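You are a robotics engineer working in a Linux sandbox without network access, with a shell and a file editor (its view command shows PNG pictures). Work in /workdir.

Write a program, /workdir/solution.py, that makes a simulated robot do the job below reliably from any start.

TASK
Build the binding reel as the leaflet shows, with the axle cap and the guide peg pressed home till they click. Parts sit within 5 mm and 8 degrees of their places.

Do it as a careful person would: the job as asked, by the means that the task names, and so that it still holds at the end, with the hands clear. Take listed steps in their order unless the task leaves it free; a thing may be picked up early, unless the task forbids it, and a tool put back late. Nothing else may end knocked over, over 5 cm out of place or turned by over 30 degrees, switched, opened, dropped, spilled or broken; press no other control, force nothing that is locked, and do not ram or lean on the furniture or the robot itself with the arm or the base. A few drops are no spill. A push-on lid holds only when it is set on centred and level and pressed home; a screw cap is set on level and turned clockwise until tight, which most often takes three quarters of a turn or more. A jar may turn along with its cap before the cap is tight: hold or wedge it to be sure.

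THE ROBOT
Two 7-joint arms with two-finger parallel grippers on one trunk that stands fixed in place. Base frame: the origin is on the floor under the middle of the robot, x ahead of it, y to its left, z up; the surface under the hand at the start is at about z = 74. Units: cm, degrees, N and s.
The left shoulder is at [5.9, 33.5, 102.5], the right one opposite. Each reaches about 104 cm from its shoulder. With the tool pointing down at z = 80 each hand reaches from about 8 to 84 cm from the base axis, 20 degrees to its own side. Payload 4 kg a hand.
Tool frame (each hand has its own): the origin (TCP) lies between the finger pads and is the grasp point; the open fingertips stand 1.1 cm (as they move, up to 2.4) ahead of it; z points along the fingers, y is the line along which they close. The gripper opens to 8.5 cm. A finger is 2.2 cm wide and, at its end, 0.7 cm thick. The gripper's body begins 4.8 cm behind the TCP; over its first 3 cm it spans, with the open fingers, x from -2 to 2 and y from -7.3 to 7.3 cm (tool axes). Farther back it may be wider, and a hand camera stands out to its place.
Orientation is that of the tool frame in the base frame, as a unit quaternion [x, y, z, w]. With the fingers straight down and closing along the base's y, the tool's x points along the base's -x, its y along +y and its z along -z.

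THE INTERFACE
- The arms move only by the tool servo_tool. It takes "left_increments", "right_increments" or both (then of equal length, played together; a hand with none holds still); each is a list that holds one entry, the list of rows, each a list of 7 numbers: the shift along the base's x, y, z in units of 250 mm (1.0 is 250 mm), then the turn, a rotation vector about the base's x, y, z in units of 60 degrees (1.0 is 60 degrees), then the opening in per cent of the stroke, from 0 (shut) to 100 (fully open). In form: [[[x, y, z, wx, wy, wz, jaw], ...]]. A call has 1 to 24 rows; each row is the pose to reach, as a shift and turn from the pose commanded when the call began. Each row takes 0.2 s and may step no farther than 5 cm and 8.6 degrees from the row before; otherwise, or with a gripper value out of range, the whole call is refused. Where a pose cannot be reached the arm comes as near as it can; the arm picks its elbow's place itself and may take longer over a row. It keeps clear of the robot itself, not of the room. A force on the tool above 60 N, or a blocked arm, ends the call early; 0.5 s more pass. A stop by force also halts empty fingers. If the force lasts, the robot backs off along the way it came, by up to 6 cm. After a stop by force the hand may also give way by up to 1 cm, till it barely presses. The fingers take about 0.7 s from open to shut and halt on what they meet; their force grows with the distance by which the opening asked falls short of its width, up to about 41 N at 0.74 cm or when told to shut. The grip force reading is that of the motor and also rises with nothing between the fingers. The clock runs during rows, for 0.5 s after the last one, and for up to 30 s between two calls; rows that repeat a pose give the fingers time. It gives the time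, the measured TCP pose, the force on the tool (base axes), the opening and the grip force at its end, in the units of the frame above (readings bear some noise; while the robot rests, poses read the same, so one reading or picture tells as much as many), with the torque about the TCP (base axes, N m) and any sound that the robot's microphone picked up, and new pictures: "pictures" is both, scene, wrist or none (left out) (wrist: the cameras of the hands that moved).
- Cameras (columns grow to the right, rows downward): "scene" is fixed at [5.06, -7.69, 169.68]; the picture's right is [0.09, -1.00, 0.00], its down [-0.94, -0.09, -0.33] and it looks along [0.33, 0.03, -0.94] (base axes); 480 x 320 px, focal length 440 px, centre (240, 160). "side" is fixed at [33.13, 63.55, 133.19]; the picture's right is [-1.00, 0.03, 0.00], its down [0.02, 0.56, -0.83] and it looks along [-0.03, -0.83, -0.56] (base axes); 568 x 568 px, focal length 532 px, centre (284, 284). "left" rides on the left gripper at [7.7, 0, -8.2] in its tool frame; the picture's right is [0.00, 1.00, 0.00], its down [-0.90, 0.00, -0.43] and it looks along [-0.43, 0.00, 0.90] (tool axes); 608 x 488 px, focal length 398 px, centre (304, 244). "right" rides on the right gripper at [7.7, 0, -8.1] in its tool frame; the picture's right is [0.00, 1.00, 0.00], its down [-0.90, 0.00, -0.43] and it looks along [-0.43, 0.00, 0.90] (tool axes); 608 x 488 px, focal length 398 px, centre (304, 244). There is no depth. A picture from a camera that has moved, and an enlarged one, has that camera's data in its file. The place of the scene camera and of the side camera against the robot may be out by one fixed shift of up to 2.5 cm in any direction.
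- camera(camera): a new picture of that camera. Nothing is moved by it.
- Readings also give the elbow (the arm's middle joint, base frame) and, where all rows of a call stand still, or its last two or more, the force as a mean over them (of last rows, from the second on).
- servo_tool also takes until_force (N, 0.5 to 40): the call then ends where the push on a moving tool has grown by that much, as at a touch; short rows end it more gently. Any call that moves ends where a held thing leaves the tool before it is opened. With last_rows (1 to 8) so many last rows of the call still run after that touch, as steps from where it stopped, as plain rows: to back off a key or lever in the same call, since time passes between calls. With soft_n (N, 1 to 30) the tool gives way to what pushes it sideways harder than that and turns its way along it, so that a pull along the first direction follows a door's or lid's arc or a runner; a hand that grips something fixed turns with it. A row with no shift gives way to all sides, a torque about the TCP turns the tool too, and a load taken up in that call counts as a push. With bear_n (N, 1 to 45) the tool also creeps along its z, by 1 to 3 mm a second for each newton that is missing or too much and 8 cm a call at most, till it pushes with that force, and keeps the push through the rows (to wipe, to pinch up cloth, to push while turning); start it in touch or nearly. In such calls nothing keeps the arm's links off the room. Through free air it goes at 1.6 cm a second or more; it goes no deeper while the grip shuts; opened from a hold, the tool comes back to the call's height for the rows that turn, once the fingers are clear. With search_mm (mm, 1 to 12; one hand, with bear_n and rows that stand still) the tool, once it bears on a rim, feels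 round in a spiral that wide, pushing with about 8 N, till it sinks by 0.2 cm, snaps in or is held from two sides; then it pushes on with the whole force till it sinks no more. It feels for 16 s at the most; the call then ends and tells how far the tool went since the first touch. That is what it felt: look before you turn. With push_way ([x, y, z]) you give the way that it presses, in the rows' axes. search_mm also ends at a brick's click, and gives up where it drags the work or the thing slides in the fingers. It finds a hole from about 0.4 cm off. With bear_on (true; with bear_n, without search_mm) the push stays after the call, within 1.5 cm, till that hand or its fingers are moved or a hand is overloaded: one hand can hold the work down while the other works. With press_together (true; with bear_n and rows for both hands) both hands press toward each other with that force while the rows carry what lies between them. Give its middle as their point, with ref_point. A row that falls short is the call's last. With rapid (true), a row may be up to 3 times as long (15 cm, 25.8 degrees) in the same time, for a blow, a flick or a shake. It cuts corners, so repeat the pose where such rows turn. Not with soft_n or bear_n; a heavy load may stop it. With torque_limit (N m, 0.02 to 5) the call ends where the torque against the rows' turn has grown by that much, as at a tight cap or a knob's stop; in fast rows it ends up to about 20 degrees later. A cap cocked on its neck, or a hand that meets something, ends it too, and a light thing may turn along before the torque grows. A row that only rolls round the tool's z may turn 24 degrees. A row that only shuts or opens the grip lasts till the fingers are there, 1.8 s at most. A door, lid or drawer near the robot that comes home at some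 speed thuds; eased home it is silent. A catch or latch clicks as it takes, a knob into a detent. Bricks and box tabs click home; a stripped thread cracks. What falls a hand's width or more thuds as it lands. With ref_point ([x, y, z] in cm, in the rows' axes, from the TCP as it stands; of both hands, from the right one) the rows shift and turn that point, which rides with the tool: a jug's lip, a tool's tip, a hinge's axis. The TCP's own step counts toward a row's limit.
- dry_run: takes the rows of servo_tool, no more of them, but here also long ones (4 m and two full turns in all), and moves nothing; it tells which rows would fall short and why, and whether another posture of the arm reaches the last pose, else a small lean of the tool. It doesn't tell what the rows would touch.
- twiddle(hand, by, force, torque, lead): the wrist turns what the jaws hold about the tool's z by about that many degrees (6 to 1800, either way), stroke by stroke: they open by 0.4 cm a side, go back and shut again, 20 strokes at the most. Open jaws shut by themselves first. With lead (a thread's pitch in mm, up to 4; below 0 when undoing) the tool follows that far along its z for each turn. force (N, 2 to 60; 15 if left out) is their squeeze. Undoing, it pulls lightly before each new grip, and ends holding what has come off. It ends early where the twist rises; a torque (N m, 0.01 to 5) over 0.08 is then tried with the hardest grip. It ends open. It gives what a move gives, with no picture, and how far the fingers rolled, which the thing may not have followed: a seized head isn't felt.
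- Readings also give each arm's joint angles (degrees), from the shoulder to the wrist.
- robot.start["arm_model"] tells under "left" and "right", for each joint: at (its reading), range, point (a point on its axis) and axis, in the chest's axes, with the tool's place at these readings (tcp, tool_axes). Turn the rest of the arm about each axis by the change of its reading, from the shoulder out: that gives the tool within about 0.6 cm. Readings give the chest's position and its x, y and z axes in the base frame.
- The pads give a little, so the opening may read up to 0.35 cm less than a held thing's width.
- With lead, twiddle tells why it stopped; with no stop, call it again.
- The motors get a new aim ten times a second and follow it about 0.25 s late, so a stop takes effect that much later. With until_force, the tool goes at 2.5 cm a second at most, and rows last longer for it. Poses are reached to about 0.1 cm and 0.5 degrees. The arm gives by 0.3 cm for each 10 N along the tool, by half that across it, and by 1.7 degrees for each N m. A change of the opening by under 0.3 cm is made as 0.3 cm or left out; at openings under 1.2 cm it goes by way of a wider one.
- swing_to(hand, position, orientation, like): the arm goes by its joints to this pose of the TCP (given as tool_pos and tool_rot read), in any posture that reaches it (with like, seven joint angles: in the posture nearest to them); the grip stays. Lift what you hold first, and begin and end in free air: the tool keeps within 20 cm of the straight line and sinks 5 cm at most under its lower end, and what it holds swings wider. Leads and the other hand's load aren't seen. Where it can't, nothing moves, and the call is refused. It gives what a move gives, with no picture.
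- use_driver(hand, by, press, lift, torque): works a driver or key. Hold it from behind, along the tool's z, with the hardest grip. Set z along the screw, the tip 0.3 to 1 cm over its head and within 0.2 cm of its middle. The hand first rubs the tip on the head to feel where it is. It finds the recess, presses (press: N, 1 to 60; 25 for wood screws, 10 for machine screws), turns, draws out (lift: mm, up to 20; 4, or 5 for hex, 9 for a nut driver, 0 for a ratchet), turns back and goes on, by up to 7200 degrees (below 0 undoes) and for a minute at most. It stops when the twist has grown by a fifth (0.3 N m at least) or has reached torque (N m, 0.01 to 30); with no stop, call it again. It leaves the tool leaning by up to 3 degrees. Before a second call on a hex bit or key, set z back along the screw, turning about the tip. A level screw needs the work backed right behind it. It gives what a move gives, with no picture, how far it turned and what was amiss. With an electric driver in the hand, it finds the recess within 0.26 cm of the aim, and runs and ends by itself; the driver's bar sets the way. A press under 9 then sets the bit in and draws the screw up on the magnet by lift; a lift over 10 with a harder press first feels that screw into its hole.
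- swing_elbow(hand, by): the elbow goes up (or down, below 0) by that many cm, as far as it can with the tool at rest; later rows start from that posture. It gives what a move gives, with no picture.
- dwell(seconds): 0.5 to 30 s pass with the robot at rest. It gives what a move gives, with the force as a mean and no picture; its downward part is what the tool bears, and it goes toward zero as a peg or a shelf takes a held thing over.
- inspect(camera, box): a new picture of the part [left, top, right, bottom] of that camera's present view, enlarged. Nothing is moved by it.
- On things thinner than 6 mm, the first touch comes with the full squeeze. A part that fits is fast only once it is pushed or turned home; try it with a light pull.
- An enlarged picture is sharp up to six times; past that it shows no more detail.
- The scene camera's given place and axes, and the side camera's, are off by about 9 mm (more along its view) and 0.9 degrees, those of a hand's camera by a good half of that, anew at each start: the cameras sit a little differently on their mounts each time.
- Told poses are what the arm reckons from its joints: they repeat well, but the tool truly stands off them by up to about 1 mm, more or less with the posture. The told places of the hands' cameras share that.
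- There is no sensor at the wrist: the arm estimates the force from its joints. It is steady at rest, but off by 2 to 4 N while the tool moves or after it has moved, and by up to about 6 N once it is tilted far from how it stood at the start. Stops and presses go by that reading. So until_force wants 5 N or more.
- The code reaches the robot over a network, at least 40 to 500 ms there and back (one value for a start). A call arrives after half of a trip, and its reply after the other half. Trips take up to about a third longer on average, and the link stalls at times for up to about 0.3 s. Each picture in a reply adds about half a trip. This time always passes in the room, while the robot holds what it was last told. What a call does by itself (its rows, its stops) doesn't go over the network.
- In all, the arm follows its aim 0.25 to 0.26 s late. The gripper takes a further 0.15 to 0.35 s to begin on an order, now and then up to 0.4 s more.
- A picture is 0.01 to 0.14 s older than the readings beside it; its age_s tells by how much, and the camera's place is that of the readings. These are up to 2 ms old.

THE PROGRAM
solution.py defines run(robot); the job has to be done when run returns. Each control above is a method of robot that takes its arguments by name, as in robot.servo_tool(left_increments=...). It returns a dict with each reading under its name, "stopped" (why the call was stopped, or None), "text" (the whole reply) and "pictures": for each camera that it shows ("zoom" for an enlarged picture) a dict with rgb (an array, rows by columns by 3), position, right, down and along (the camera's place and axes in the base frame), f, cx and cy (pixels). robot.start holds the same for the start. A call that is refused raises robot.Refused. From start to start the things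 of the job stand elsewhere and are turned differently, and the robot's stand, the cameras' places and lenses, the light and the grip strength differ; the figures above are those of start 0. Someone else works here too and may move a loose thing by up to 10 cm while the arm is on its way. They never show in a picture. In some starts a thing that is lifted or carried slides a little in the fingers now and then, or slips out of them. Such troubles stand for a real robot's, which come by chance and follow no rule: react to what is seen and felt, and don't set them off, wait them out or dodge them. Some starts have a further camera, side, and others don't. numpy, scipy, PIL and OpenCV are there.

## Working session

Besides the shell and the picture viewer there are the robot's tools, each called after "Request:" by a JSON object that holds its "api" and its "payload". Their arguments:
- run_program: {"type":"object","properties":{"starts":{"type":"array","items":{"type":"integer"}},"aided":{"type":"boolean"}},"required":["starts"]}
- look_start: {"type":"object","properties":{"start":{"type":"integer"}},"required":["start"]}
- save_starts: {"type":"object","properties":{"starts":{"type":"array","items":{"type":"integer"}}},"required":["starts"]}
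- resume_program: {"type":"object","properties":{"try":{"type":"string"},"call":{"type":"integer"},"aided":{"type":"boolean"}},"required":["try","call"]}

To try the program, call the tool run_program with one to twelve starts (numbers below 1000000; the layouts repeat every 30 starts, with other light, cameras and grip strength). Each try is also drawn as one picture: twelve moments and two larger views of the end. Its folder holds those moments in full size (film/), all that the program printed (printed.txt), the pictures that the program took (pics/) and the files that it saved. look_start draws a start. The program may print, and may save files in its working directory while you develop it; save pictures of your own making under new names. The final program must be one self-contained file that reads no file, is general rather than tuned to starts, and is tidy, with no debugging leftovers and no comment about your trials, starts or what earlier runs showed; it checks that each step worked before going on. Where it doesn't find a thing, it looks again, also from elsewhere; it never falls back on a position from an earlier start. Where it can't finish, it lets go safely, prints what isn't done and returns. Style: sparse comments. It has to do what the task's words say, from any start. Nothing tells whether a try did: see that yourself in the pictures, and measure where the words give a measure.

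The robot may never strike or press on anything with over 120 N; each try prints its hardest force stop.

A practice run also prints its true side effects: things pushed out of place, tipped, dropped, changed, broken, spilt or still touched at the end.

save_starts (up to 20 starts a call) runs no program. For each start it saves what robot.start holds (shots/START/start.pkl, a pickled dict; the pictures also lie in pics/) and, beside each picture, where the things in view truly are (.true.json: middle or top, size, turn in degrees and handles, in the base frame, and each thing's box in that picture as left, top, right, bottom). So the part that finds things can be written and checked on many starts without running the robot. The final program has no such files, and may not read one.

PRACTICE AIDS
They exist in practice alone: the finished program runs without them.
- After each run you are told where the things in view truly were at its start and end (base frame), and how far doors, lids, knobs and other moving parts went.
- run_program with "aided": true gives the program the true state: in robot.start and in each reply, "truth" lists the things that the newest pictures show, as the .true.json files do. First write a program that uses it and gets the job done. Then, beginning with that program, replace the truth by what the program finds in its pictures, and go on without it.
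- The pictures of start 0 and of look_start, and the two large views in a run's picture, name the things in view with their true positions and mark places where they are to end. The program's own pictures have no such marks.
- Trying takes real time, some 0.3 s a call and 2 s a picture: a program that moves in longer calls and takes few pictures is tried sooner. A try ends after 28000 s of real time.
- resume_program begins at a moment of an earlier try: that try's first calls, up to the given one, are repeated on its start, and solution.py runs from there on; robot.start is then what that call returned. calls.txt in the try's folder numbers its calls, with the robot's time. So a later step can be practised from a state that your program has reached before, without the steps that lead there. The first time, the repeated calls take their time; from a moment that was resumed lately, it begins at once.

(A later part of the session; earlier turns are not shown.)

Request:
{"api": "run_program", "payload": {"starts": [130,131,132,133,134,135,136,137,138,139]}}

```text
start 130: the program ran to its end; ended at 454 s after 399 calls; force stops 0; side effects: none; picture: runs/045_start130/film.png
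truly, at the start (base frame, cm): reel base middle [46.5, 12.1, 76.1], turned -90.0 degrees; reel upright middle [50.1, -6.1, 80.8], turned -90.0 degrees; reel upright middle [50.1, -11.7, 80.8], turned -90.0 degrees; crank axle middle [34.1, -7.4, 79.0], turned -89.0 degrees; reel disc middle [49.9, 36.1, 79.6], turned 3.0 degrees; reel disc middle [49.9, 32.1, 79.6], turned 2.0 degrees; coral binding roll middle [33.9, 37.1, 78.3], turned 64.0 degrees; axle cap middle [33.9, 29.1, 76.8], turned 169.0 degrees; guide peg middle [32.0, 17.1, 79.0], turned -90.0 degrees; axle rest middle [34.1, -5.9, 78.0], turned -90.0 degrees; disc holder middle [49.9, 34.1, 76.1], turned -90.0 degrees; upright holder middle [50.1, -8.9, 75.6], turned -90.0 degrees; roll rest middle [33.9, 33.1, 75.3], turned -90.0 degrees; blue project board middle [41.5, 13.1, 74.4], turned -90.0 degrees; peg holder middle [32.0, 17.1, 75.8], turned -90.0 degrees; binding reel leaflet middle [70.3, 2.4, 87.3], turned -85.0 degrees
truly, at the end (base frame, cm): reel base middle [46.5, 12.1, 76.1], turned -90.0 degrees; reel upright middle [46.5, 10.1, 81.0], turned -90.0 degrees; reel upright middle [46.5, 4.7, 81.0], turned -90.0 degrees; crank axle middle [46.7, 8.4, 82.7], turned 176.0 degrees; reel disc middle [46.6, 14.9, 84.5], turned 0.0 degrees; reel disc middle [46.6, 11.1, 84.5], turned 4.0 degrees; coral binding roll middle [46.6, 13.0, 84.5], turned 180.0 degrees; axle cap middle [46.6, 16.4, 84.5], turned 7.0 degrees; guide peg middle [40.8, 16.5, 79.7], turned -90.0 degrees; disc holder middle [50.0, 34.3, 76.1], turned -89.0 degrees; upright holder middle [50.1, -8.9, 75.6], turned -90.0 degrees; axle rest middle [34.0, -5.9, 78.0], turned -90.0 degrees; roll rest middle [33.9,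 33.1, 75.3], turned -90.0 degrees; binding reel leaflet middle [70.3, 2.4, 87.3], turned -85.0 degrees; peg holder middle [32.0, 17.1, 75.8], turned -90.0 degrees; blue project board middle [41.5, 13.1, 74.4], turned -90.0 degrees
The reel is built.

start 131: the program ran to its end; ended at 569 s after 428 calls; force stops 0; side effects: none; picture: runs/045_start131/film.png
truly, at the start (base frame, cm): reel base middle [45.8, 1.9, 76.1], turned -90.0 degrees; reel upright middle [49.3, -16.3, 80.8], turned -90.0 degrees; reel upright middle [49.3, -21.9, 80.8], turned -90.0 degrees; crank axle middle [33.3, -17.6, 79.0], turned -89.0 degrees; reel disc middle [49.4, 25.9, 79.6], turned 3.0 degrees; reel disc middle [49.4, 21.9, 79.6], turned 2.0 degrees; coral binding roll middle [33.4, 26.9, 78.3], turned 64.0 degrees; axle cap middle [33.4, 18.9, 76.8], turned 169.0 degrees; guide peg middle [31.3, 6.9, 79.0], turned -90.0 degrees; disc holder middle [49.4, 23.9, 76.1], turned -90.0 degrees; roll rest middle [33.4, 22.9, 75.3], turned -90.0 degrees; upright holder middle [49.3, -19.1, 75.6], turned -90.0 degrees; axle rest middle [33.3, -16.1, 78.0], turned -90.0 degrees; blue project board middle [40.8, 2.9, 74.4], turned -90.0 degrees; binding reel leaflet middle [70.8, 6.0, 87.3], turned -96.0 degrees; peg holder middle [31.3, 6.9, 75.8], turned -90.0 degrees
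truly, at the end (base frame, cm): reel base middle [45.9, 1.7, 76.1], turned -90.0 degrees; reel upright middle [45.9, -0.3, 81.0], turned -90.0 degrees; reel upright middle [45.9, -5.8, 81.0], turned -90.0 degrees; crank axle middle [46.3, -2.1, 82.7], turned 180.0 degrees; reel disc middle [45.9, 4.4, 84.5], turned 0.0 degrees; reel disc middle [45.9, 0.6, 84.5], turned -170.0 degrees; coral binding roll middle [45.9, 2.5, 84.5], turned 3.0 degrees; axle cap middle [45.9, 5.9, 84.5], turned 0.0 degrees; guide peg middle [40.1, 6.1, 79.7], turned -45.0 degrees; disc holder middle [49.4, 23.8, 76.1], turned -90.0 degrees; upright holder middle [49.3, -19.2, 75.6], turned -90.0 degrees; axle rest middle [33.3, -16.2, 78.0], turned -90.0 degrees; roll rest middle [33.4, 22.8, 75.3], turned -90.0 degrees; binding reel leaflet middle [70.8, 6.0, 87.3], turned -96.0 degrees; peg holder middle [31.3, 6.9, 75.8], turned -90.0 degrees; blue project board middle [40.8, 2.8, 74.4], turned -90.0 degrees
The reel is built.

start 132: the program ran to its end; ended at 607 s after 507 calls; force stops 0; side effects: none; picture: runs/045_start132/film.png
truly, at the start (base frame, cm): reel base middle [59.9, 3.3, 76.1], turned -89.0 degrees; reel upright middle [60.3, -19.3, 80.8], turned -91.0 degrees; reel upright middle [60.2, -24.9, 80.8], turned -91.0 degrees; crank axle middle [44.3, -20.3, 79.0], turned -89.0 degrees; reel disc middle [61.2, 22.9, 79.6], turned 6.0 degrees; reel disc middle [61.1, 18.9, 79.6], turned 5.0 degrees; coral binding roll middle [45.2, 24.2, 78.3], turned 56.0 degrees; axle cap middle [45.0, 16.2, 76.8], turned 167.0 degrees; guide peg middle [42.8, 4.3, 79.0], turned -91.0 degrees; roll rest middle [45.1, 20.2, 75.3], turned -91.0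 degrees; axle rest middle [44.3, -18.8, 78.0], turned -91.0 degrees; disc holder middle [61.2, 20.9, 76.1], turned -91.0 degrees; peg holder middle [42.8, 4.3, 75.8], turned -91.0 degrees; upright holder middle [60.2, -22.1, 75.6], turned -91.0 degrees; blue project board middle [52.2, 0.1, 74.4], turned -91.0 degrees
truly, at the end (base frame, cm): reel base middle [59.9, 3.3, 76.1], turned -89.0 degrees; reel upright middle [59.9, 1.3, 81.0], turned -89.0 degrees; reel upright middle [60.0, -4.1, 81.0], turned -89.0 degrees; crank axle middle [60.0, -0.3, 82.7], turned 136.0 degrees; reel disc middle [59.8, 6.0, 84.5], turned 2.0 degrees; reel disc middle [59.9, 2.2, 84.5], turned -179.0 degrees; coral binding roll middle [59.9, 4.1, 84.5], turned 2.0 degrees; axle cap middle [59.8, 7.6, 84.5], turned 2.0 degrees; guide peg middle [54.0, 7.7, 79.6], turned -92.0 degrees; axle rest middle [44.3, -18.8, 78.0], turned -91.0 degrees; roll rest middle [45.2, 20.2, 75.3], turned -92.0 degrees; upright holder middle [60.2, -22.1, 75.6], turned -91.0 degrees; disc holder middle [61.2, 20.9, 76.1], turned -91.0 degrees; peg holder middle [42.8, 4.3, 75.8], turned -91.0 degrees; blue project board middle [52.2, 0.1, 74.4], turned -91.0 degrees
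The reel is built.

start 133: the program ran to its end; ended at 519 s after 428 calls; force stops 0; side effects: none; picture: runs/045_start133/film.png
truly, at the start (base frame, cm): reel base middle [48.1, -6.3, 76.1], turned -90.0 degrees; reel upright middle [51.6, -24.5, 80.8], turned -90.0 degrees; reel upright middle [51.6, -30.1, 80.8], turned -90.0 degrees; crank axle middle [35.6, -25.8, 79.0], turned -89.0 degrees; reel disc middle [51.5, 17.7, 79.6], turned 3.0 degrees; reel disc middle [51.5, 13.7, 79.6], turned 2.0 degrees; coral binding roll middle [35.5, 18.7, 78.3], turned 64.0 degrees; axle cap middle [35.5, 10.7, 76.8], turned 169.0 degrees; guide peg middle [33.5, -1.3, 79.0], turned -90.0 degrees; axle rest middle [35.6, -24.3, 78.0], turned -90.0 degrees; disc holder middle [51.5, 15.7, 76.1], turned -90.0 degrees; roll rest middle [35.5, 14.7, 75.3], turned -90.0 degrees; upright holder middle [51.6, -27.3, 75.6], turned -90.0 degrees; blue project board middle [43.1, -5.3, 74.4], turned -90.0 degrees; peg holder middle [33.5, -1.3, 75.8], turned -90.0 degrees
truly, at the end (base frame, cm): reel base middle [48.1, -6.3, 76.1], turned -90.0 degrees; reel upright middle [48.1, -8.3, 81.0], turned -90.0 degrees; reel upright middle [48.1, -13.8, 81.0], turned -90.0 degrees; crank axle middle [48.1, -10.1, 82.7], turned 137.0 degrees; reel disc middle [48.1, -3.6, 84.5], turned 180.0 degrees; reel disc middle [48.1, -7.4, 84.5], turned 180.0 degrees; coral binding roll middle [48.1, -5.5, 84.5], turned 180.0 degrees; axle cap middle [48.1, -2.1, 84.5], turned 171.0 degrees; guide peg middle [42.3, -1.8, 79.6], turned -73.0 degrees; disc holder middle [51.5, 15.8, 76.1], turned -90.0 degrees; upright holder middle [51.6, -27.3, 75.6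], turned -90.0 degrees; axle rest middle [35.6, -24.3, 78.0], turned -90.0 degrees; roll rest middle [35.5, 14.7, 75.3], turned -90.0 degrees; peg holder middle [33.5, -1.3, 75.8], turned -90.0 degrees; binding reel leaflet middle [74.5, -3.4, 87.3], turned -101.0 degrees; blue project board middle [43.1, -5.3, 74.4], turned -90.0 degrees
The reel is built.

start 134: the program ran to its end; ended at 882 s after 542 calls; force stops 0; side effects: none; picture: runs/045_start134/film.png
truly, at the start (base frame, cm): reel base middle [53.3, 0.9, 76.1], turned -89.0 degrees; reel upright middle [56.9, -17.2, 80.8], turned -89.0 degrees; reel upright middle [57.0, -22.8, 80.8], turned -89.0 degrees; crank axle middle [41.0, -18.7, 79.0], turned -88.0 degrees; reel disc middle [56.5, 25.0, 79.6], turned 3.0 degrees; reel disc middle [56.6, 21.0, 79.6], turned 3.0 degrees; coral binding roll middle [40.5, 25.8, 78.3], turned 64.0 degrees; axle cap middle [40.6, 17.8, 76.8], turned 169.0 degrees; guide peg middle [38.7, 5.8, 79.0], turned -89.0 degrees; disc holder middle [56.6, 23.0, 76.1], turned -89.0 degrees; roll rest middle [40.6, 21.8, 75.3], turned -89.0 degrees; axle rest middle [40.9, -17.2, 78.0], turned -89.0 degrees; peg holder middle [38.7, 5.8, 75.8], turned -89.0 degrees; blue project board middle [48.3, 1.9, 74.4], turned -89.0 degrees; upright holder middle [57.0, -20.0, 75.6], turned -89.0 degrees; binding reel leaflet middle [78.9, -10.2, 87.3], turned -88.0 degrees
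truly, at the end (base frame, cm): reel base middle [53.3, 0.8, 76.1], turned -89.0 degrees; reel upright middle [53.3, -1.2, 81.0], turned -89.0 degrees; reel upright middle [53.4, -6.7, 81.0], turned -89.0 degrees; crank axle middle [53.4, -3.0, 82.7], turned 68.0 degrees; reel disc middle [53.3, 3.5, 84.5], turned -179.0 degrees; reel disc middle [53.3, -0.3, 84.5], turned -179.0 degrees; coral binding roll middle [53.3, 1.6, 84.5], turned -179.0 degrees; axle cap middle [53.3, 5.0, 84.5], turned 5.0 degrees; guide peg middle [47.4, 5.2, 79.6], turned -89.0 degrees; disc holder middle [56.5, 23.0, 76.1], turned -90.0 degrees; upright holder middle [57.0, -20.0, 75.6], turned -89.0 degrees; axle rest middle [40.9, -17.2, 78.0], turned -89.0 degrees; roll rest middle [40.6, 21.8, 75.3], turned -89.0 degrees; binding reel leaflet middle [78.9, -10.2, 87.3], turned -88.0 degrees; peg holder middle [38.7, 5.8, 75.8], turned -89.0 degrees; blue project board middle [48.3, 1.9, 74.4], turned -89.0 degrees
Trying again: the roll is not seen where it should be
Trying again: the roll is not seen where it should be
The reel is built.

start 135: the program ran to its end; ended at 602 s after 441 calls; force stops 0; side effects: none; picture: runs/045_start135/film.png
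truly, at the start (base frame, cm): reel base middle [46.8, -2.1, 76.1], turned -88.0 degrees; reel upright middle [50.9, -20.2, 80.8], turned -88.0 degrees; reel upright middle [51.1, -25.8, 80.8], turned -88.0 degrees; crank axle middle [34.9, -22.0, 79.0], turned -87.0 degrees; reel disc middle [49.5, 22.0, 79.6], turned 4.0 degrees; reel disc middle [49.6, 18.0, 79.6], turned 4.0 degrees; coral binding roll middle [33.5, 22.5, 78.3], turned 66.0 degrees; axle cap middle [33.7, 14.5, 76.8], turned 171.0 degrees; guide peg middle [32.1, 2.4, 79.0], turned -88.0 degrees; disc holder middle [49.6, 20.0, 76.1], turned -88.0 degrees; roll rest middle [33.6, 18.5, 75.3], turned -88.0 degrees; axle rest middle [34.9, -20.5, 78.0], turned -88.0 degrees; upright holder middle [51.0, -23.0, 75.6], turned -88.0 degrees; blue project board middle [41.8, -1.3, 74.4], turned -88.0 degrees; peg holder middle [32.1, 2.4, 75.8], turned -88.0 degrees; binding reel leaflet middle [74.9, 5.4, 87.3], turned -103.0 degrees
truly, at the end (base frame, cm): reel base middle [46.7, -2.1, 76.1], turned -89.0 degrees; reel upright middle [46.8, -4.1, 81.0], turned -89.0 degrees; reel upright middle [46.9, -9.6, 81.0], turned -89.0 degrees; crank axle middle [46.9, -5.8, 82.7], turned 179.0 degrees; reel disc middle [46.7, 0.6, 84.5], turned 180.0 degrees; reel disc middle [46.8, -3.2, 84.5], turned -179.0 degrees; coral binding roll middle [46.8, -1.3, 84.5], turned -179.0 degrees; axle cap middle [46.7, 2.2, 84.5], turned 8.0 degrees; guide peg middle [40.8, 2.3, 79.6], turned -89.0 degrees; disc holder middle [49.6, 20.1, 76.1], turned -88.0 degrees; upright holder middle [51.0, -23.0, 75.6], turned -88.0 degrees; axle rest middle [34.9, -20.5, 78.0], turned -88.0 degrees; roll rest middle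 [33.6, 18.5, 75.3], turned -88.0 degrees; binding reel leaflet middle [74.9, 5.4, 87.3], turned -103.0 degrees; peg holder middle [32.1, 2.4, 75.8], turned -88.0 degrees; blue project board middle [41.8, -1.3, 74.4], turned -88.0 degrees
The reel is built.

start 136: the program ran to its end; ended at 696 s after 484 calls; force stops 0; side effects: none; picture: runs/045_start136/film.png
truly, at the start (base frame, cm): reel base middle [54.0, -5.3, 76.1], turned 101.0 degrees; reel upright middle [55.6, -26.9, 80.8], turned -90.0 degrees; reel upright middle [55.7, -32.5, 80.8], turned -90.0 degrees; crank axle middle [39.7, -28.3, 79.0], turned -87.0 degrees; reel disc middle [55.5, 15.3, 79.6], turned 6.0 degrees; reel disc middle [55.5, 11.3, 79.6], turned 6.0 degrees; coral binding roll middle [39.5, 16.2, 78.3], turned 59.0 degrees; axle cap middle [39.5, 8.2, 76.8], turned 169.0 degrees; guide peg middle [37.6, -3.8, 79.0], turned -90.0 degrees; axle rest middle [39.6, -26.8, 78.0], turned -90.0 degrees; upright holder middle [55.7, -29.7, 75.6], turned -90.0 degrees; roll rest middle [39.5, 12.2, 75.3], turned -90.0 degrees; disc holder middle [55.5, 13.3, 76.1], turned -90.0 degrees; blue project board middle [47.1, -7.7, 74.4], turned -90.0 degrees; peg holder middle [37.6, -3.8, 75.8], turned -90.0 degrees; binding reel leaflet middle [78.5, -9.0, 87.3], turned -102.0 degrees
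truly, at the end (base frame, cm): reel base middle [52.3, -8.8, 76.1], turned -90.0 degrees; reel upright middle [52.3, -10.8, 81.0], turned -90.0 degrees; reel upright middle [52.3, -16.3, 81.0], turned -90.0 degrees; crank axle middle [52.3, -12.7, 82.7], turned 71.0 degrees; reel disc middle [52.3, -6.1, 84.5], turned 1.0 degrees; reel disc middle [52.3, -9.9, 84.5], turned -180.0 degrees; coral binding roll middle [52.3, -8.0, 84.5], turned 180.0 degrees; axle cap middle [52.3, -4.7, 84.5], turned 175.0 degrees; guide peg middle [46.5, -4.4, 79.6], turned -90.0 degrees; disc holder middle [55.5, 13.3, 76.1], turned -90.0 degrees; upright holder middle [55.7, -29.7, 75.6], turned -90.0 degrees; axle rest middle [39.6, -26.8, 78.0], turned -90.0 degrees; roll rest middle [39.6, 12.2, 75.3], turned -90.0 degrees; peg holder middle [37.6, -3.8, 75.8], turned -90.0 degrees; blue project board middle [47.1, -7.7, 74.4], turned -90.0 degrees
The reel is built.

start 137: the program ran to its end; ended at 512 s after 446 calls; force stops 0; side effects: none; picture: runs/045_start137/film.png
truly, at the start (base frame, cm): reel base middle [46.2, 5.0, 76.1], turned -92.0 degrees; reel upright middle [49.2, -13.2, 80.8], turned -92.0 degrees; reel upright middle [49.1, -18.8, 80.8], turned -92.0 degrees; crank axle middle [33.2, -14.1, 79.0], turned -90.0 degrees; reel disc middle [50.3, 28.9, 79.6], turned 1.0 degrees; reel disc middle [50.2, 24.9, 79.6], turned 1.0 degrees; coral binding roll middle [34.4, 30.4, 78.3], turned 62.0 degrees; axle cap middle [34.2, 22.4, 76.8], turned 167.0 degrees; guide peg middle [31.8, 10.4, 79.0], turned -92.0 degrees; disc holder middle [50.3, 26.9, 76.1], turned -92.0 degrees; upright holder middle [49.2, -16.0, 75.6],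 turned -92.0 degrees; axle rest middle [33.2, -12.6, 78.0], turned -92.0 degrees; roll rest middle [34.3, 26.4, 75.3], turned -92.0 degrees; blue project board middle [41.2, 6.2, 74.4], turned -92.0 degrees; binding reel leaflet middle [72.6, 1.1, 87.3], turned -97.0 degrees; peg holder middle [31.8, 10.4, 75.8], turned -92.0 degrees
truly, at the end (base frame, cm): reel base middle [46.2, 5.0, 76.1], turned -92.0 degrees; reel upright middle [46.1, 3.0, 81.0], turned -91.0 degrees; reel upright middle [46.0, -2.5, 81.0], turned -92.0 degrees; crank axle middle [46.5, 1.2, 82.7], turned 178.0 degrees; reel disc middle [46.3, 7.8, 84.5], turned 178.0 degrees; reel disc middle [46.2, 4.0, 84.5], turned 178.0 degrees; coral binding roll middle [46.2, 5.9, 84.5], turned 178.0 degrees; axle cap middle [46.3, 9.2, 84.5], turned 5.0 degrees; guide peg middle [40.6, 9.6, 79.6], turned -92.0 degrees; disc holder middle [50.3, 27.0, 76.1], turned -91.0 degrees; upright holder middle [49.1, -16.0, 75.6], turned -92.0 degrees; axle rest middle [33.2, -12.6, 78.0], turned -91.0 degrees; roll rest middle [34.3, 26.4, 75.3], turned -91.0 degrees; binding reel leaflet middle [72.6, 1.1, 87.3], turned -97.0 degrees; peg holder middle [31.8, 10.4, 75.8], turned -92.0 degrees; blue project board middle [41.2, 6.2, 74.4], turned -92.0 degrees
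Trying again: the upright has slid in the fingers
The reel is built.

start 138: the program ran to its end; ended at 614 s after 451 calls; force stops 0; side effects: none; picture: runs/045_start138/film.png
truly, at the start (base frame, cm): reel base middle [56.5, 7.0, 76.1], turned -88.0 degrees; reel upright middle [60.6, -11.1, 80.8], turned -88.0 degrees; reel upright middle [60.8, -16.7, 80.8], turned -88.0 degrees; crank axle middle [44.7, -12.9, 79.0], turned -87.0 degrees; reel disc middle [59.3, 31.1, 79.6], turned 4.0 degrees; reel disc middle [59.4, 27.1, 79.6], turned 4.0 degrees; coral binding roll middle [43.2, 31.6, 78.3], turned 66.0 degrees; axle cap middle [43.5, 23.6, 76.8], turned 171.0 degrees; guide peg middle [41.9, 11.5, 79.0], turned -88.0 degrees; disc holder middle [59.3, 29.1, 76.1], turned -88.0 degrees; roll rest middle [43.4, 27.6, 75.3], turned -88.0 degrees; axle rest middle [44.6, -11.4, 78.0], turned -88.0 degrees; peg holder middle [41.9, 11.5, 75.8], turned -88.0 degrees; blue project board middle [51.5, 7.8, 74.4], turned -88.0 degrees; upright holder middle [60.7, -13.9, 75.6], turned -88.0 degrees; binding reel leaflet middle [81.2, 9.5, 87.3], turned -95.0 degrees
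truly, at the end (base frame, cm): reel base middle [56.6, 6.9, 76.1], turned -88.0 degrees; reel upright middle [56.7, 4.9, 81.0], turned -88.0 degrees; reel upright middle [56.8, -0.6, 81.0], turned -88.0 degrees; crank axle middle [56.8, 3.1, 82.7], turned 179.0 degrees; reel disc middle [56.6, 9.6, 84.5], turned 2.0 degrees; reel disc middle [56.7, 5.8, 84.5], turned 4.0 degrees; coral binding roll middle [56.6, 7.7, 84.5], turned 2.0 degrees; axle cap middle [56.5, 11.0, 84.5], turned 2.0 degrees; guide peg middle [50.6, 11.2, 79.6], turned -88.0 degrees; axle rest middle [44.6, -11.4, 78.0], turned -88.0 degrees; disc holder middle [59.3, 29.1, 76.1], turned -88.0 degrees; roll rest middle [43.4, 27.6, 75.3], turned -88.0 degrees; upright holder middle [60.7, -13.9, 75.6], turned -88.0 degrees; peg holder middle [41.9, 11.5, 75.8], turned -88.0 degrees; blue project board middle [51.5, 7.8, 74.4], turned -88.0 degrees
Trying again: the disc slipped from the fingers
The reel is built.

start 139: the program ran to its end; ended at 539 s after 443 calls; force stops 0; side effects: none; picture: runs/045_start139/film.png
truly, at the start (base frame, cm): reel base middle [46.9, 9.0, 76.1], turned -92.0 degrees; reel upright middle [49.8, -9.3, 80.8], turned -92.0 degrees; reel upright middle [49.6, -14.9, 80.8], turned -92.0 degrees; crank axle middle [33.7, -10.0, 79.0], turned -91.0 degrees; reel disc middle [51.2, 32.9, 79.6], turned 1.0 degrees; reel disc middle [51.1, 28.9, 79.6], turned 0.0 degrees; coral binding roll middle [35.3, 34.4, 78.3], turned 62.0 degrees; axle cap middle [35.0, 26.4, 76.8], turned 167.0 degrees; guide peg middle [32.6, 14.5, 79.0], turned -92.0 degrees; disc holder middle [51.2, 30.9, 76.1], turned -92.0 degrees; axle rest middle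 [33.8, -8.5, 78.0], turned -92.0 degrees; roll rest middle [35.1, 30.4, 75.3], turned -92.0 degrees; upright holder middle [49.7, -12.1, 75.6], turned -92.0 degrees; blue project board middle [41.9, 10.2, 74.4], turned -92.0 degrees; peg holder middle [32.6, 14.5, 75.8], turned -92.0 degrees; binding reel leaflet middle [73.5, 6.5, 87.3], turned -96.0 degrees
truly, at the end (base frame, cm): reel base middle [46.9, 9.0, 76.1], turned -92.0 degrees; reel upright middle [46.8, 7.0, 81.0], turned -92.0 degrees; reel upright middle [46.6, 1.6, 81.0], turned -92.0 degrees; crank axle middle [47.0, 5.4, 82.7], turned 175.0 degrees; reel disc middle [47.1, 11.7, 84.5], turned -2.0 degrees; reel disc middle [46.9, 7.9, 84.5], turned 178.0 degrees; coral binding roll middle [47.0, 9.8, 84.5], turned 178.0 degrees; axle cap middle [47.2, 13.4, 84.5], turned 19.0 degrees; guide peg middle [41.3, 13.6, 79.6], turned -122.0 degrees; upright holder middle [49.7, -12.1, 75.6], turned -92.0 degrees; disc holder middle [51.2, 30.9, 76.1], turned -92.0 degrees; axle rest middle [33.8, -8.6, 78.0], turned -92.0 degrees; roll rest middle [35.1, 30.4, 75.3], turned -92.0 degrees; binding reel leaflet middle [73.5, 6.5, 87.3], turned -96.0 degrees; peg holder middle [32.6, 14.5, 75.8], turned -92.0 degrees; blue project board middle [41.9, 10.2, 74.4], turned -92.0 degrees
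The reel is built.
```

View /workdir/runs/045_start134/film.png

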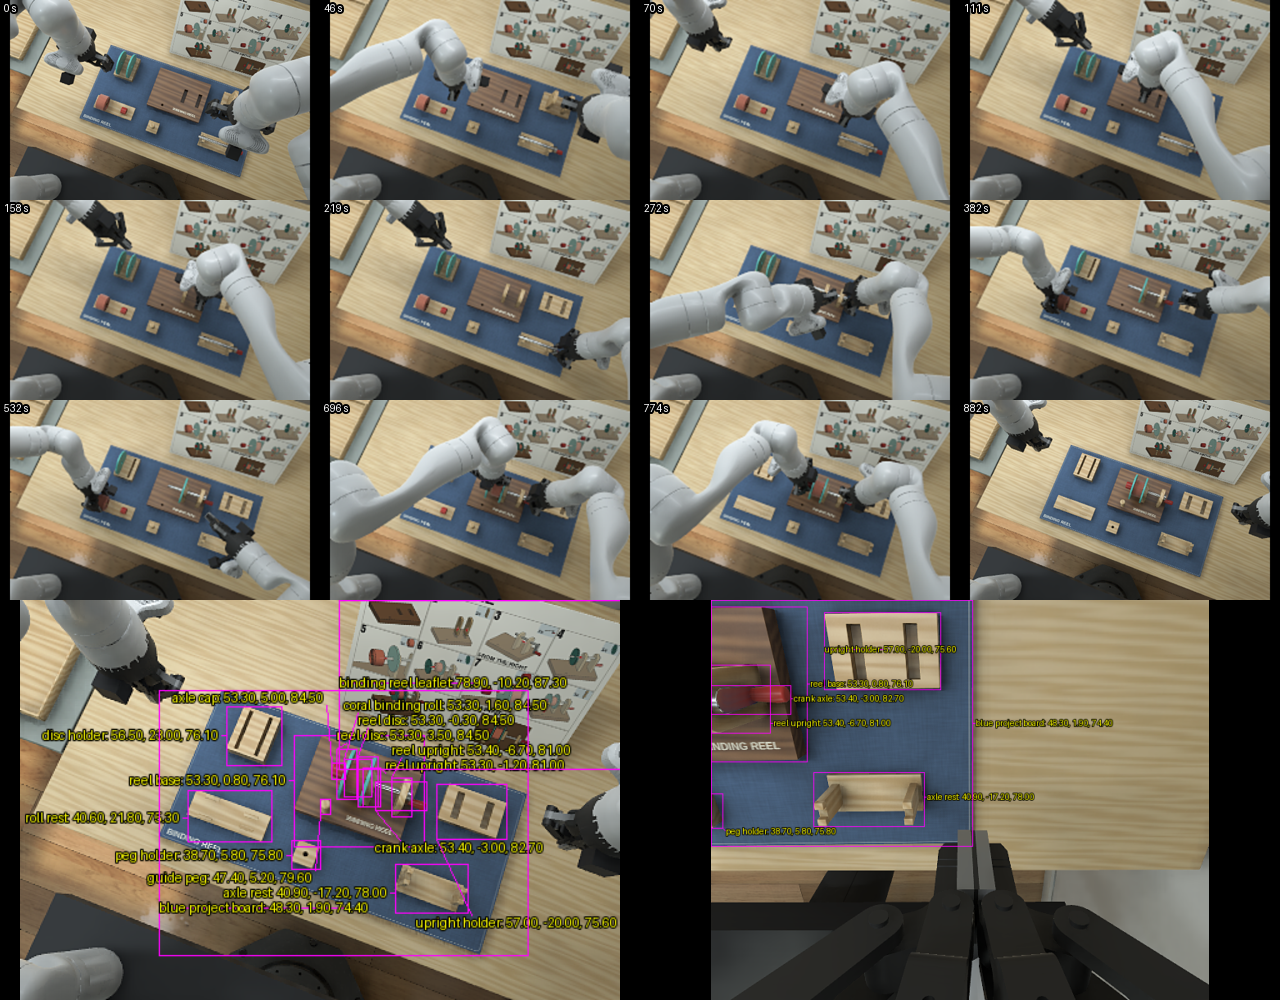

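View /workdir/runs/045_start138/film.png

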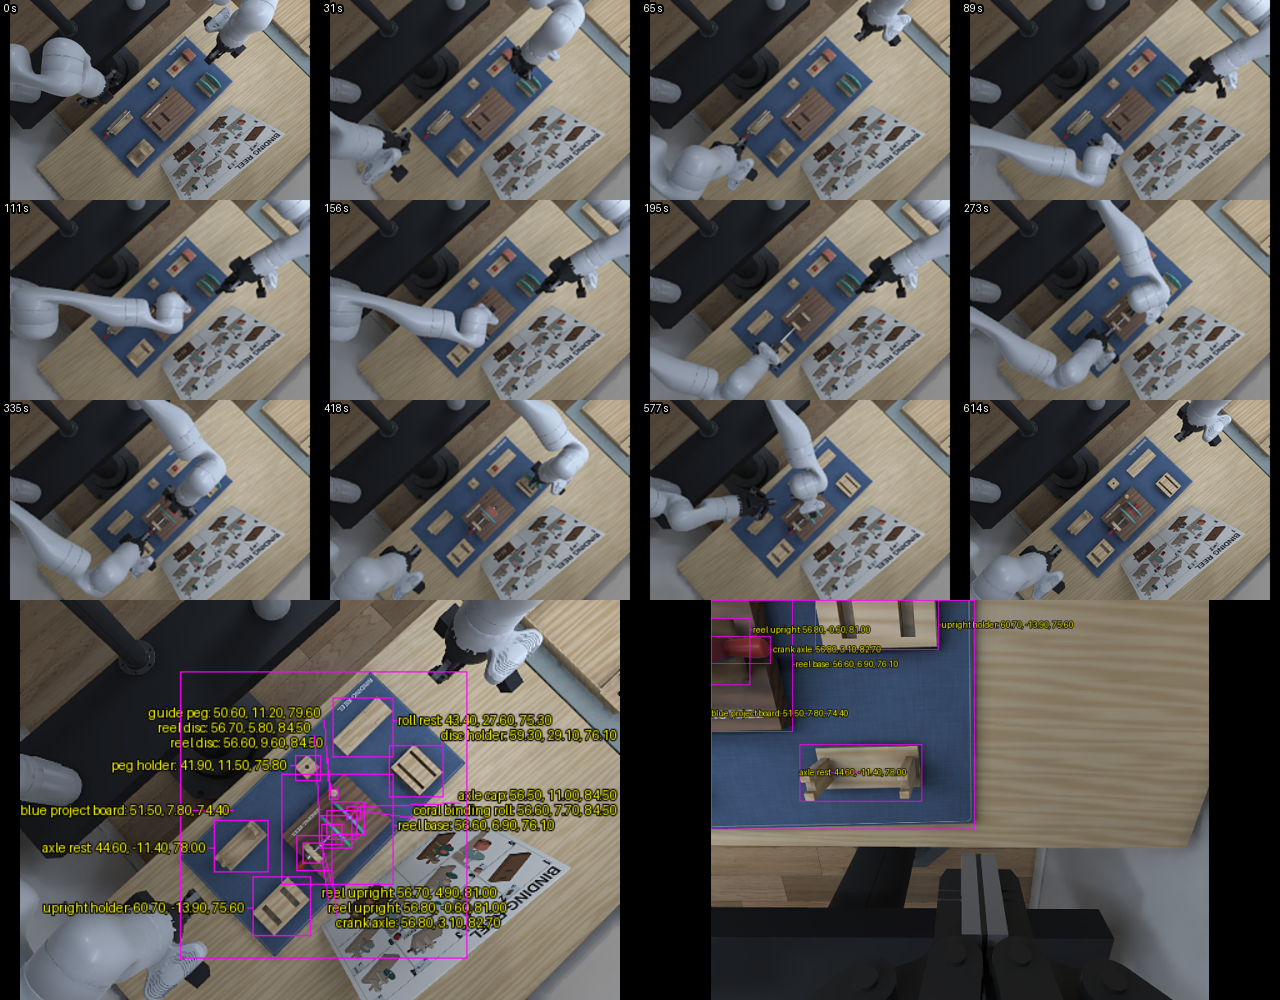

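```bash
cd /workdir; grep -n "is not seen where it should be" solution.py; cat runs/045_start134/printed.txt; ls runs/045_start134; ls runs/045_start134/pics | wc -l; head -5 runs/045_start134/calls.txt
```

```text
1546:        raise Trouble(f'the {part.name} is not seen where it should be')
Trying again: the roll is not seen where it should be
Trying again: the roll is not seen where it should be
The reel is built.
calls.txt
film
film.png
pics
printed.txt
solution.py
296
1 1.3 s servo_tool
2 3.6 s servo_tool
3 13.0 s swing_to
4 22.7 s swing_to
5 23.1 s camera
```

```bash
cd /workdir; sed -n 1470,1700p solution.py
```

```text
        return self.carrying(self.seat(part) @ self.spin @ pose(-short * KINDS[part.name].way))

    def slack(self, pushed=0.):
        slack = {self.base: np.array([.12 + pushed, .12 + pushed / 3, 0, 0, 0, .4 + 2 * pushed])}
        slack.update({body: np.array(PLAY[body.name]) for body in self.on(self.base)})
        for body in set(slack) & set(self.order[2:]):
            slack[body][0] += pushed
        if self.held:
            slack[self.held.frame] = IN_HAND
        return slack

    def focus(self, part, short):
        """The middle and size of what has to be seen while a part goes in."""
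        P = self.seat(part) @ pose(-short * KINDS[part.name].way)
        centre, size = {'upright': (Z * 3.5, 7.5), 'axle': (X * 4.5, 9), 'disc': (X * 1.5, 6), 'roll': (X * 2, 6),
                        'cap': (X * 2, 5), 'peg': (-X * 2, 5.5)}[part.name]
        return put(P, centre), size

    def watch(self, part, elsewhere=False):
        """Sets the free hand where its camera best completes that of the working hand."""
        hand, other = self.held.hand, OTHER[self.held.hand]
        hovers = [hover for hover, _ in self.stages(part) if hover]
        visits = [self.station(part, short) for short in (hovers[0] + 1.5, hovers[-1], 0)]
        visits += [visits[-1] @ pose(-Z * 7)] + line(moved(self.tools[hand], Z * 3), moved(visits[0], Z * 3), 6, 90)
        across = np.eye(3) - np.outer(*[self.seat(part)[:3, :3] @ KINDS[part.name].way] * 2)
        target = self.base if part.name in ('upright', 'peg') else self.order[0 if part.name == 'axle' else 2]

        def merit(T):
            doubts = []
            for hover in hovers:
                tools = {hand: self.station(part, hover), other: T}
                views = [self.imagine(h, tools, self.openings) for h in (hand, other)]
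                fit = Fit(views, self.things, self.slack(), [part]).forecast()
                doubt = fit.doubt(part, target, part.world(tools)[:3, 3], tools)
                doubts.append(np.trace(across @ doubt @ across) + .2 * np.trace(doubt))
            seen = views[1].shows(put(part.world(tools), part.shape.skin[::8]), []).mean()
            return .6 * seen - np.log(max(doubts)) / 2 + elsewhere * min(apart(T, self.tools[other])[0] / 15, 1)

        self.set_jaw(other, 0)
        self.vantage(other, self.focus(part, np.mean(hovers))[0], 29, merit, visits)

    def centre(self, part):
        """Takes a part that has been put in to be in line with its seat."""
        seat = self.seat(part)
        rel = inv(seat) @ part.world()
        turn = Z * 180 * (rel[0, 0] < 0) if part.name == 'upright' else X * roll_of(rel)
        if part.name == 'axle' and abs(roll_of(rel)) > 25:
            turn = turn * 0  # the crank swings down
        sag = Z * {'axle': .05, 'disc': .1, 'roll': .15}.get(part.name, 0)
        short = max(self.offset(part)[0], -.15)
        part.rest_on(self.base, seat @ pose(-short * KINDS[part.name].way - sag, turn))

    def measure(self, part, pushed=0.):
        """Fits the part and the assembly in pictures from both hands, if need be from other places."""
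        centre, size = self.focus(part, self.offset(part)[0])
        views = [self.look(hand, centre, size) for hand in HANDS]
        for body in self.order:
            if body.parent is self.base:
                self.centre(body)
        for wider, tries, enough in ((1, 1, .8), (2, 3, GOOD), (3, 3, GOOD)):
            if wider == 3:
                self.unbrace()
                for hand in [OTHER[self.held.hand]] if self.held else HANDS:
                    views.append(self.regard(hand, put(part.world(self.tools), part.shape.skin[::8]), 28, views))
            slack = self.slack(pushed)
            starts = {frame: frame.local for frame in slack}
            for frame in (self.base, self.held.frame if self.held else part):
                slack[frame] = slack[frame] * wider
            fit = best_fit(views, self.things, slack, [part], (.25, .12, .05)[wider == 1:], tries)
            if (min(fit.quality[part] + .1 * (part.name == 'axle'), fit.quality[self.base]) > enough
                    and fit.extent[part] > 1.5 * part.shape.radius):
                if self.held and part.name == 'axle' and 6.6 < self.offset(part)[0] < 10:
                    self.thread(part)
                return self.offset(part)
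            for frame, local in starts.items():
                frame.local = local
        raise Trouble(f'the {part.name} is not seen where it should be')

    def thread(self, axle):
        """Takes the height of the shiny shaft, which is hard to see, from the bore that it runs through."""
        P, grip = axle.world(self.tools), self.held.frame.world(self.tools)
        bore, pivot = put(self.order[1].world(), Z * BORE_HEIGHT), grip[:3, 3]
        shaft = put(P, X * put(inv(P), bore)[0])
        rise = (bore - shaft)[2] - np.clip((bore - shaft)[2], -.03, .03)
        turn = pose(pivot, turn_onto(shaft - pivot, shaft + Z * rise - pivot)) @ pose(-pivot)
        self.held.frame.local = inv(self.tools[self.held.hand]) @ turn @ grip

    def align(self, part, hover):
        """Lines the held part up with its seat; where the pictures keep disagreeing, looks from elsewhere."""
        kind, hand = KINDS[part.name], self.held.hand
        for attempt in range(6):
            if attempt == 3:
                self.watch(part, elsewhere=True)
                self.measure(part)
            if kind.seats is ROLLS:
                self.spin = spin(X, roll_of(inv(self.seat(part)) @ part.world(self.tools)))
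            tip = part.world({hand: np.eye(4)})[:3, 3]
            self.settle(hand, self.station(part, hover), tip, self.way(part), kind.fine * .7)
            short, aside, turn = self.measure(part)
            if max(aside, turn / 20, abs(short - hover) / 5) < kind.fine * (1.2 + attempt / 3):
                return

    def way(self, part):
        return self.seat(part)[:3, :3] @ KINDS[part.name].way

    def insert(self, part):
        hand, grip, stages = self.held.hand, self.held.grip, self.stages(part)
        self.watch(part)
        if not self.refit(self.base, [self.look(OTHER[hand])], .1):
            raise Trouble('the base is not where it was')
        self.carry(self.seat(part) @ self.spin @ pose(-(stages[0][0] + 1.8) * KINDS[part.name].way))
        self.watch(part)
        self.measure(part, .1)
        for hover, inside in stages:
            inside = max(inside, grip.short)
            for attempt in range(4):
                if attempt:
                    self.watch(part, elsewhere=True)
                if hover:
                    self.align(part, hover)
                if part in self.order[3:7]:
                    self.brace([self.station(part, 0), self.station(part, 0) @ pose(-Z * 7)])
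                began = self.offset(part)[0]
                if self.advance(part, inside) < inside + max(.42 * (began - inside), .35):
                    break
                self.shift(hand, -self.way(part) * max((hover or began) + .2 - self.offset(part)[0], .5), .5)
                self.unbrace()
            else:
                raise Trouble(f'the {part.name} does not go in')
        if part.name == 'cap':
            self.brace([self.tools[hand]])
        if part.name in ('cap', 'peg'):
            self.snap(part, hand)
        short = .4 * (not self.clicked) if part.name in ('cap', 'peg') else self.offset(part)[0]
        self.release()
        self.assume(part, short)
        self.unbrace()

    def brace(self, visits=()):
        """Sets the right hand against the crank, so that the axle cannot be pushed out."""
        if self.braced:
            return
        axle = self.order[2]
        way, stroke = self.way(axle), max(self.offset(axle)[0], 0)
        self.reach_for(['right'], axle, way, stroke, visits)
        self.shift('right', way * (stroke + .25), .15, until_force=8)
        self.assume(axle, 0)
        self.braced = True

    def unbrace(self):
        if self.braced:
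            self.braced = False
            self.back_off('right', self.way(self.order[2]))

    def back_off(self, hand, way):
        away = moved(self.tools[hand], -way * 1.5)
        self.follow(hand, line(self.tools[hand], away, 2) + line(away, away @ pose(-Z * 5), 2))

    def advance(self, part, inside):
        """Moves the held part straight in; gives how far it is then short of home."""
        hand, way = self.held.hand, self.way(part)
        stroke = self.offset(part)[0] - inside
        if way[2] > -.5:
            if self.shift(hand, way * min(stroke, 1.2), .15, until_force=8) and stroke > 1.2:
                self.shift(hand, way * (self.offset(part)[0] - inside), .3, until_force=8)
            return self.measure(part, .1 if self.braced else .5)[0]
        self.shift(hand, way * (stroke + .1), .12, until_force=7)
        if self.offset(part)[0] > inside + .5:
            self.servo({hand: [self.tools[hand]]}, bear_n=10, search_mm=3)
            if self.offset(part)[0] < stroke + inside - .5:
                self.shift(hand, way * max(self.offset(part)[0] - inside + .1, 0), .12, until_force=7)
        return self.measure(part)[0]

    def reach_for(self, hands, part, way, stroke, visits=()):
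        """Brings a hand's shut fingertips to 0.3 cm off a part, to push it that way; gives the hand."""
        point = part.world()[:3, 3] + self.seat(part)[:3, :3] @ {
            'upright': Z * 11.2, 'axle': X * 13.55, 'disc': (-.32, 0, 1.6), 'roll': (-1.6, 0, 1.4), 'cap': -X,
            'peg': -X * 7.2}[part.name]
        if way[2] < -.5:
            poses = [downward(azimuth, lean) for azimuth in range(0, 360, 30) for lean in (0, 15, -15)]
        else:
            heading = np.degrees(np.arctan2(-way[1], -way[0]))
            poses = [spin(way, tilt) @ downward(heading, lean) @ spin(Z, roll)
                     for lean, roll, tilt in product((10, 20, 28, 45), range(0, 360, 90), (0, 15, -15))]
        itself, options = [(part.shape, part.world(self.tools), 0)], []
        for hand in hands:
            things = self.obstacles([part]) + [item for T in visits for item in self.loaded(OTHER[hand], T, 1.5)]
            for T in poses:
                ahead = put(T, TIP) @ way
                T = moved(T, point - put(T, TIP[ahead > ahead.max() - .02].mean(0)))
                if self.strain(hand, T) < 4 and clearance(hand_at(moved(T, -way * .8), 0), itself, .6) > .5:
                    gap = min(clearance(hand_at(moved(T, way * d), 0), things, 2.5) for d in (-2, 0, stroke))
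                    room = min([clearance(hand_at(T, 0), self.loaded(OTHER[hand], V), 6) for V in visits] + [6])
                    if gap > .1:
                        cost = self.strain(hand, T) - 2 * min(gap, .6) - room / 4 + hands.index(hand)
                        options.append((cost, hand, T))
        if not options:
            raise Trouble(f'the {part.name} cannot be reached for a push')
        _, hand, T = min(options, key=lambda option: option[0])
        self.set_jaw(hand, 0)
        self.travel(hand, moved(T, -way * 2))
        self.settle(hand, moved(T, -way * .3), Z * 2, way, .07)
        return hand

    def push_home(self, part):
        hands = sorted(HANDS, key=lambda hand: hand != KINDS[part.name].hand)
        way, stroke = self.way(part), self.offset(part)[0]
        if part in self.order[3:7]:
            hands = hands[:1]
            self.brace([moved(downward(0, 0), self.middle(part))])
        hand = self.reach_for(hands, part, way, stroke)
        if part.name in ('cap', 'peg'):
            self.snap(part, hand, .3)
        else:
            self.shift(hand, way * (stroke + .4), .15, until_force=10)
        self.assume(part, 0)
        self.back_off(hand, way)
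        self.unbrace()

    def snap(self, part, hand, gap=0.):
        """Presses the cap or the peg straight on till it clicks; a bracing hand presses back as much."""
        way, stroke = self.way(part), max(self.offset(part)[0], 0) + gap
        ways = {hand: way, 'right': -way} if self.braced else {hand: way}
        began, rest, aims, force = self.tools, self.forces, dict(self.tools), 0
        for _ in range(45):
            goals = {}
            for h, push in ways.items():
                now = self.tools[h]
                ahead = (now - began[h])[:3, 3] @ push + .18 * (h == hand or force > 4)
                goals[h] = between(now, moved(began[h], push * ahead), .75)
                aims[h] = likewise(aims[h], now, goals[h])
```

```bash
cd /workdir; awk '$2>340 && $2<700' runs/045_start134/calls.txt | awk '{printf "%s:%s:%s  ", $1,$2,$4} END{print ""}'; ls runs/045_start134/pics | grep png | tr '\n' ' '
```

```text
213:340.2:servo_tool  214:341.3:servo_tool  215:341.7:inspect  216:342.3:inspect  217:344.4:dry_run  218:347.6:servo_tool  219:349.5:servo_tool  220:350.8:servo_tool  221:351.9:servo_tool  222:353.4:servo_tool  223:356.1:servo_tool  224:360.6:servo_tool  225:361.0:inspect  226:361.6:inspect  227:363.6:servo_tool  228:365.3:servo_tool  229:367.0:servo_tool  230:367.4:inspect  231:368.0:inspect  232:371.6:servo_tool  233:372.1:dry_run  234:375.4:servo_tool  235:377.1:servo_tool  236:377.5:inspect  237:379.1:servo_tool  238:382.4:servo_tool  239:383.5:servo_tool  240:384.6:servo_tool  241:386.3:servo_tool  242:387.3:camera  243:388.3:dry_run  244:389.4:servo_tool  245:389.8:camera  246:393.3:servo_tool  247:394.3:camera  248:394.9:inspect  249:396.8:servo_tool  250:397.2:camera  251:397.8:inspect  252:399.9:dry_run  253:401.3:servo_tool  254:402.6:servo_tool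  255:404.1:servo_tool  256:406.8:servo_tool  257:410.7:servo_tool  258:411.1:camera  259:411.7:inspect  260:415.7:servo_tool  261:416.6:dry_run  262:419.9:servo_tool  263:423.2:servo_tool  264:426.3:servo_tool  265:426.7:inspect  266:430.9:dwell  267:435.6:servo_tool  268:436.0:camera  269:436.8:dry_run  270:440.1:servo_tool  271:443.4:servo_tool  272:444.6:swing_elbow  273:447.9:servo_tool  274:449.1:swing_elbow  275:449.8:dry_run  276:453.1:servo_tool  277:456.4:servo_tool  278:458.7:servo_tool  279:459.2:camera  280:460.1:dry_run  281:463.4:servo_tool  282:466.7:servo_tool  283:468.8:swing_elbow  284:471.9:servo_tool  285:472.3:camera  286:475.4:camera  287:476.4:dry_run  288:476.8:camera  289:478.2:servo_tool  290:479.3:camera  291:479.9:inspect  292:482.8:servo_tool  293:483.2:camera  294:483.8:inspect  295:485.7:dry_run  296:488.8:servo_tool  297:490.1:servo_tool  298:491.1:servo_tool  299:492.6:servo_tool  300:495.4:servo_tool  301:499.3:servo_tool  302:499.7:camera  303:500.3:inspect  304:504.0:servo_tool  305:504.9:dry_run  306:508.1:servo_tool  307:511.4:servo_tool  308:514.5:servo_tool  309:514.9:inspect  310:518.9:dwell  311:523.5:servo_tool  312:524.0:dry_run  313:527.1:servo_tool  314:532.0:servo_tool  315:533.7:servo_tool  316:535.4:servo_tool  317:535.8:dry_run  318:539.1:servo_tool  319:540.6:servo_tool  320:541.0:dry_run  321:544.4:servo_tool  322:547.7:servo_tool  323:551.0:servo_tool  324:553.3:servo_tool  325:554.0:dry_run  326:556.4:servo_tool  327:556.8:camera  328:557.7:dry_run  329:559.8:servo_tool  330:561.5:swing_elbow  331:561.8:camera  332:566.7:dry_run  333:570.0:servo_tool  334:571.9:servo_tool  335:572.3:inspect  336:573.4:dry_run  337:577.4:servo_tool  338:579.9:servo_tool  339:580.2:inspect  340:582.6:dry_run  341:585.9:servo_tool  342:588.0:servo_tool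  343:588.5:dry_run  344:592.5:servo_tool  345:594.6:servo_tool  346:597.1:servo_tool  347:597.6:dry_run  348:600.9:servo_tool  349:602.6:servo_tool  350:603.0:inspect  351:604.6:servo_tool  352:607.9:servo_tool  353:609.0:servo_tool  354:610.0:servo_tool  355:611.7:servo_tool  356:613.1:dry_run  357:617.2:servo_tool  358:618.5:servo_tool  359:618.9:camera  360:619.9:dry_run  361:621.0:servo_tool  362:621.3:camera  363:624.8:servo_tool  364:626.2:camera  365:626.8:inspect  366:628.6:servo_tool  367:629.7:servo_tool  368:630.1:camera  369:630.7:inspect  370:632.5:dry_run  371:635.2:servo_tool  372:636.7:servo_tool  373:637.8:servo_tool  374:639.1:servo_tool  375:641.8:servo_tool  376:645.7:servo_tool  377:646.1:camera  378:646.7:inspect  379:648.8:servo_tool  380:650.5:servo_tool  381:653.0:servo_tool  382:653.3:inspect  383:653.9:inspect  384:656.5:servo_tool  385:656.9:dry_run  386:660.2:servo_tool  387:662.0:servo_tool  388:662.3:inspect  389:664.1:servo_tool  390:667.4:servo_tool  391:668.5:servo_tool  392:669.5:servo_tool  393:671.3:servo_tool  394:672.5:dry_run  395:674.5:servo_tool  396:674.9:camera  397:675.9:dry_run  398:677.2:servo_tool  399:677.6:camera  400:680.6:servo_tool  401:681.9:inspect  402:682.5:inspect  403:684.4:servo_tool  404:684.8:inspect  405:685.4:inspect  406:687.3:dry_run  407:690.0:servo_tool  408:691.3:servo_tool  409:692.4:servo_tool  410:693.7:servo_tool  411:696.4:servo_tool  412:698.1:servo_tool  413:698.5:inspect  414:699.1:inspect  
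000_left.png 000_right.png 000_scene.png 000_side.png 007_left.png 008_right.png 012_left.png 017_left.png 023_left.png 031_right.png 036_right.png 042_right.png 054_zoom.png 064_left.png 067_right.png 070_zoom.png 071_zoom.png 075_zoom.png 076_zoom.png 079_zoom.png 080_zoom.png 083_zoom.png 084_zoom.png 087_zoom.png 088_zoom.png 092_zoom.png 098_left.png 101_right.png 103_zoom.png 104_zoom.png 116_zoom.png 117_zoom.png 126_zoom.png 127_zoom.png 142_zoom.png 143_zoom.png 146_zoom.png 147_zoom.png 151_zoom.png 152_zoom.png 159_right.png 172_left.png 175_right.png 177_zoom.png 178_right.png 183_zoom.png 184_right.png 187_zoom.png 188_right.png 191_zoom.png 192_right.png 196_zoom.png 197_right.png 200_zoom.png 201_right.png 205_zoom.png 206_zoom.png 216_zoom.png 217_right.png 224_zoom.png 234_right.png 237_left.png 239_zoom.png 240_zoom.png 246_zoom.png 247_zoom.png 251_zoom.png 252_zoom.png 262_zoom.png 263_zoom.png 267_zoom.png 268_zoom.png 273_zoom.png 280_right.png 283_left.png 285_left.png 286_zoom.png 288_left.png 289_zoom.png 297_left.png 298_zoom.png 305_zoom.png 308_left.png 320_right.png 326_right.png 327_right.png 330_left.png 332_left.png 333_zoom.png 335_left.png 336_zoom.png 344_left.png 345_zoom.png 352_zoom.png 371_left.png 376_right.png 380_zoom.png 384_zoom.png 396_zoom.png 405_right.png 408_left.png 411_left.png 412_zoom.png 415_left.png 416_zoom.png 424_left.png 425_zoom.png 429_zoom.png 430_zoom.png 436_zoom.png 444_right.png 447_left.png 449_zoom.png 450_zoom.png 452_zoom.png 453_zoom.png 462_zoom.png 463_zoom.png 467_zoom.png 468_zoom.png 473_zoom.png 481_right.png 484_zoom.png 487_zoom.png 488_zoom.png 492_zoom.png 493_zoom.png 498_zoom.png 499_zoom.png 505_zoom.png 506_zoom.png 525_zoom.png 526_zoom.png 531_zoom.png 540_right.png 544_left.png 546_zoom.png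 547_zoom.png 555_zoom.png 556_zoom.png 563_zoom.png 564_zoom.png 566_zoom.png 567_zoom.png 581_zoom.png 582_zoom.png 586_zoom.png 590_zoom.png 
```

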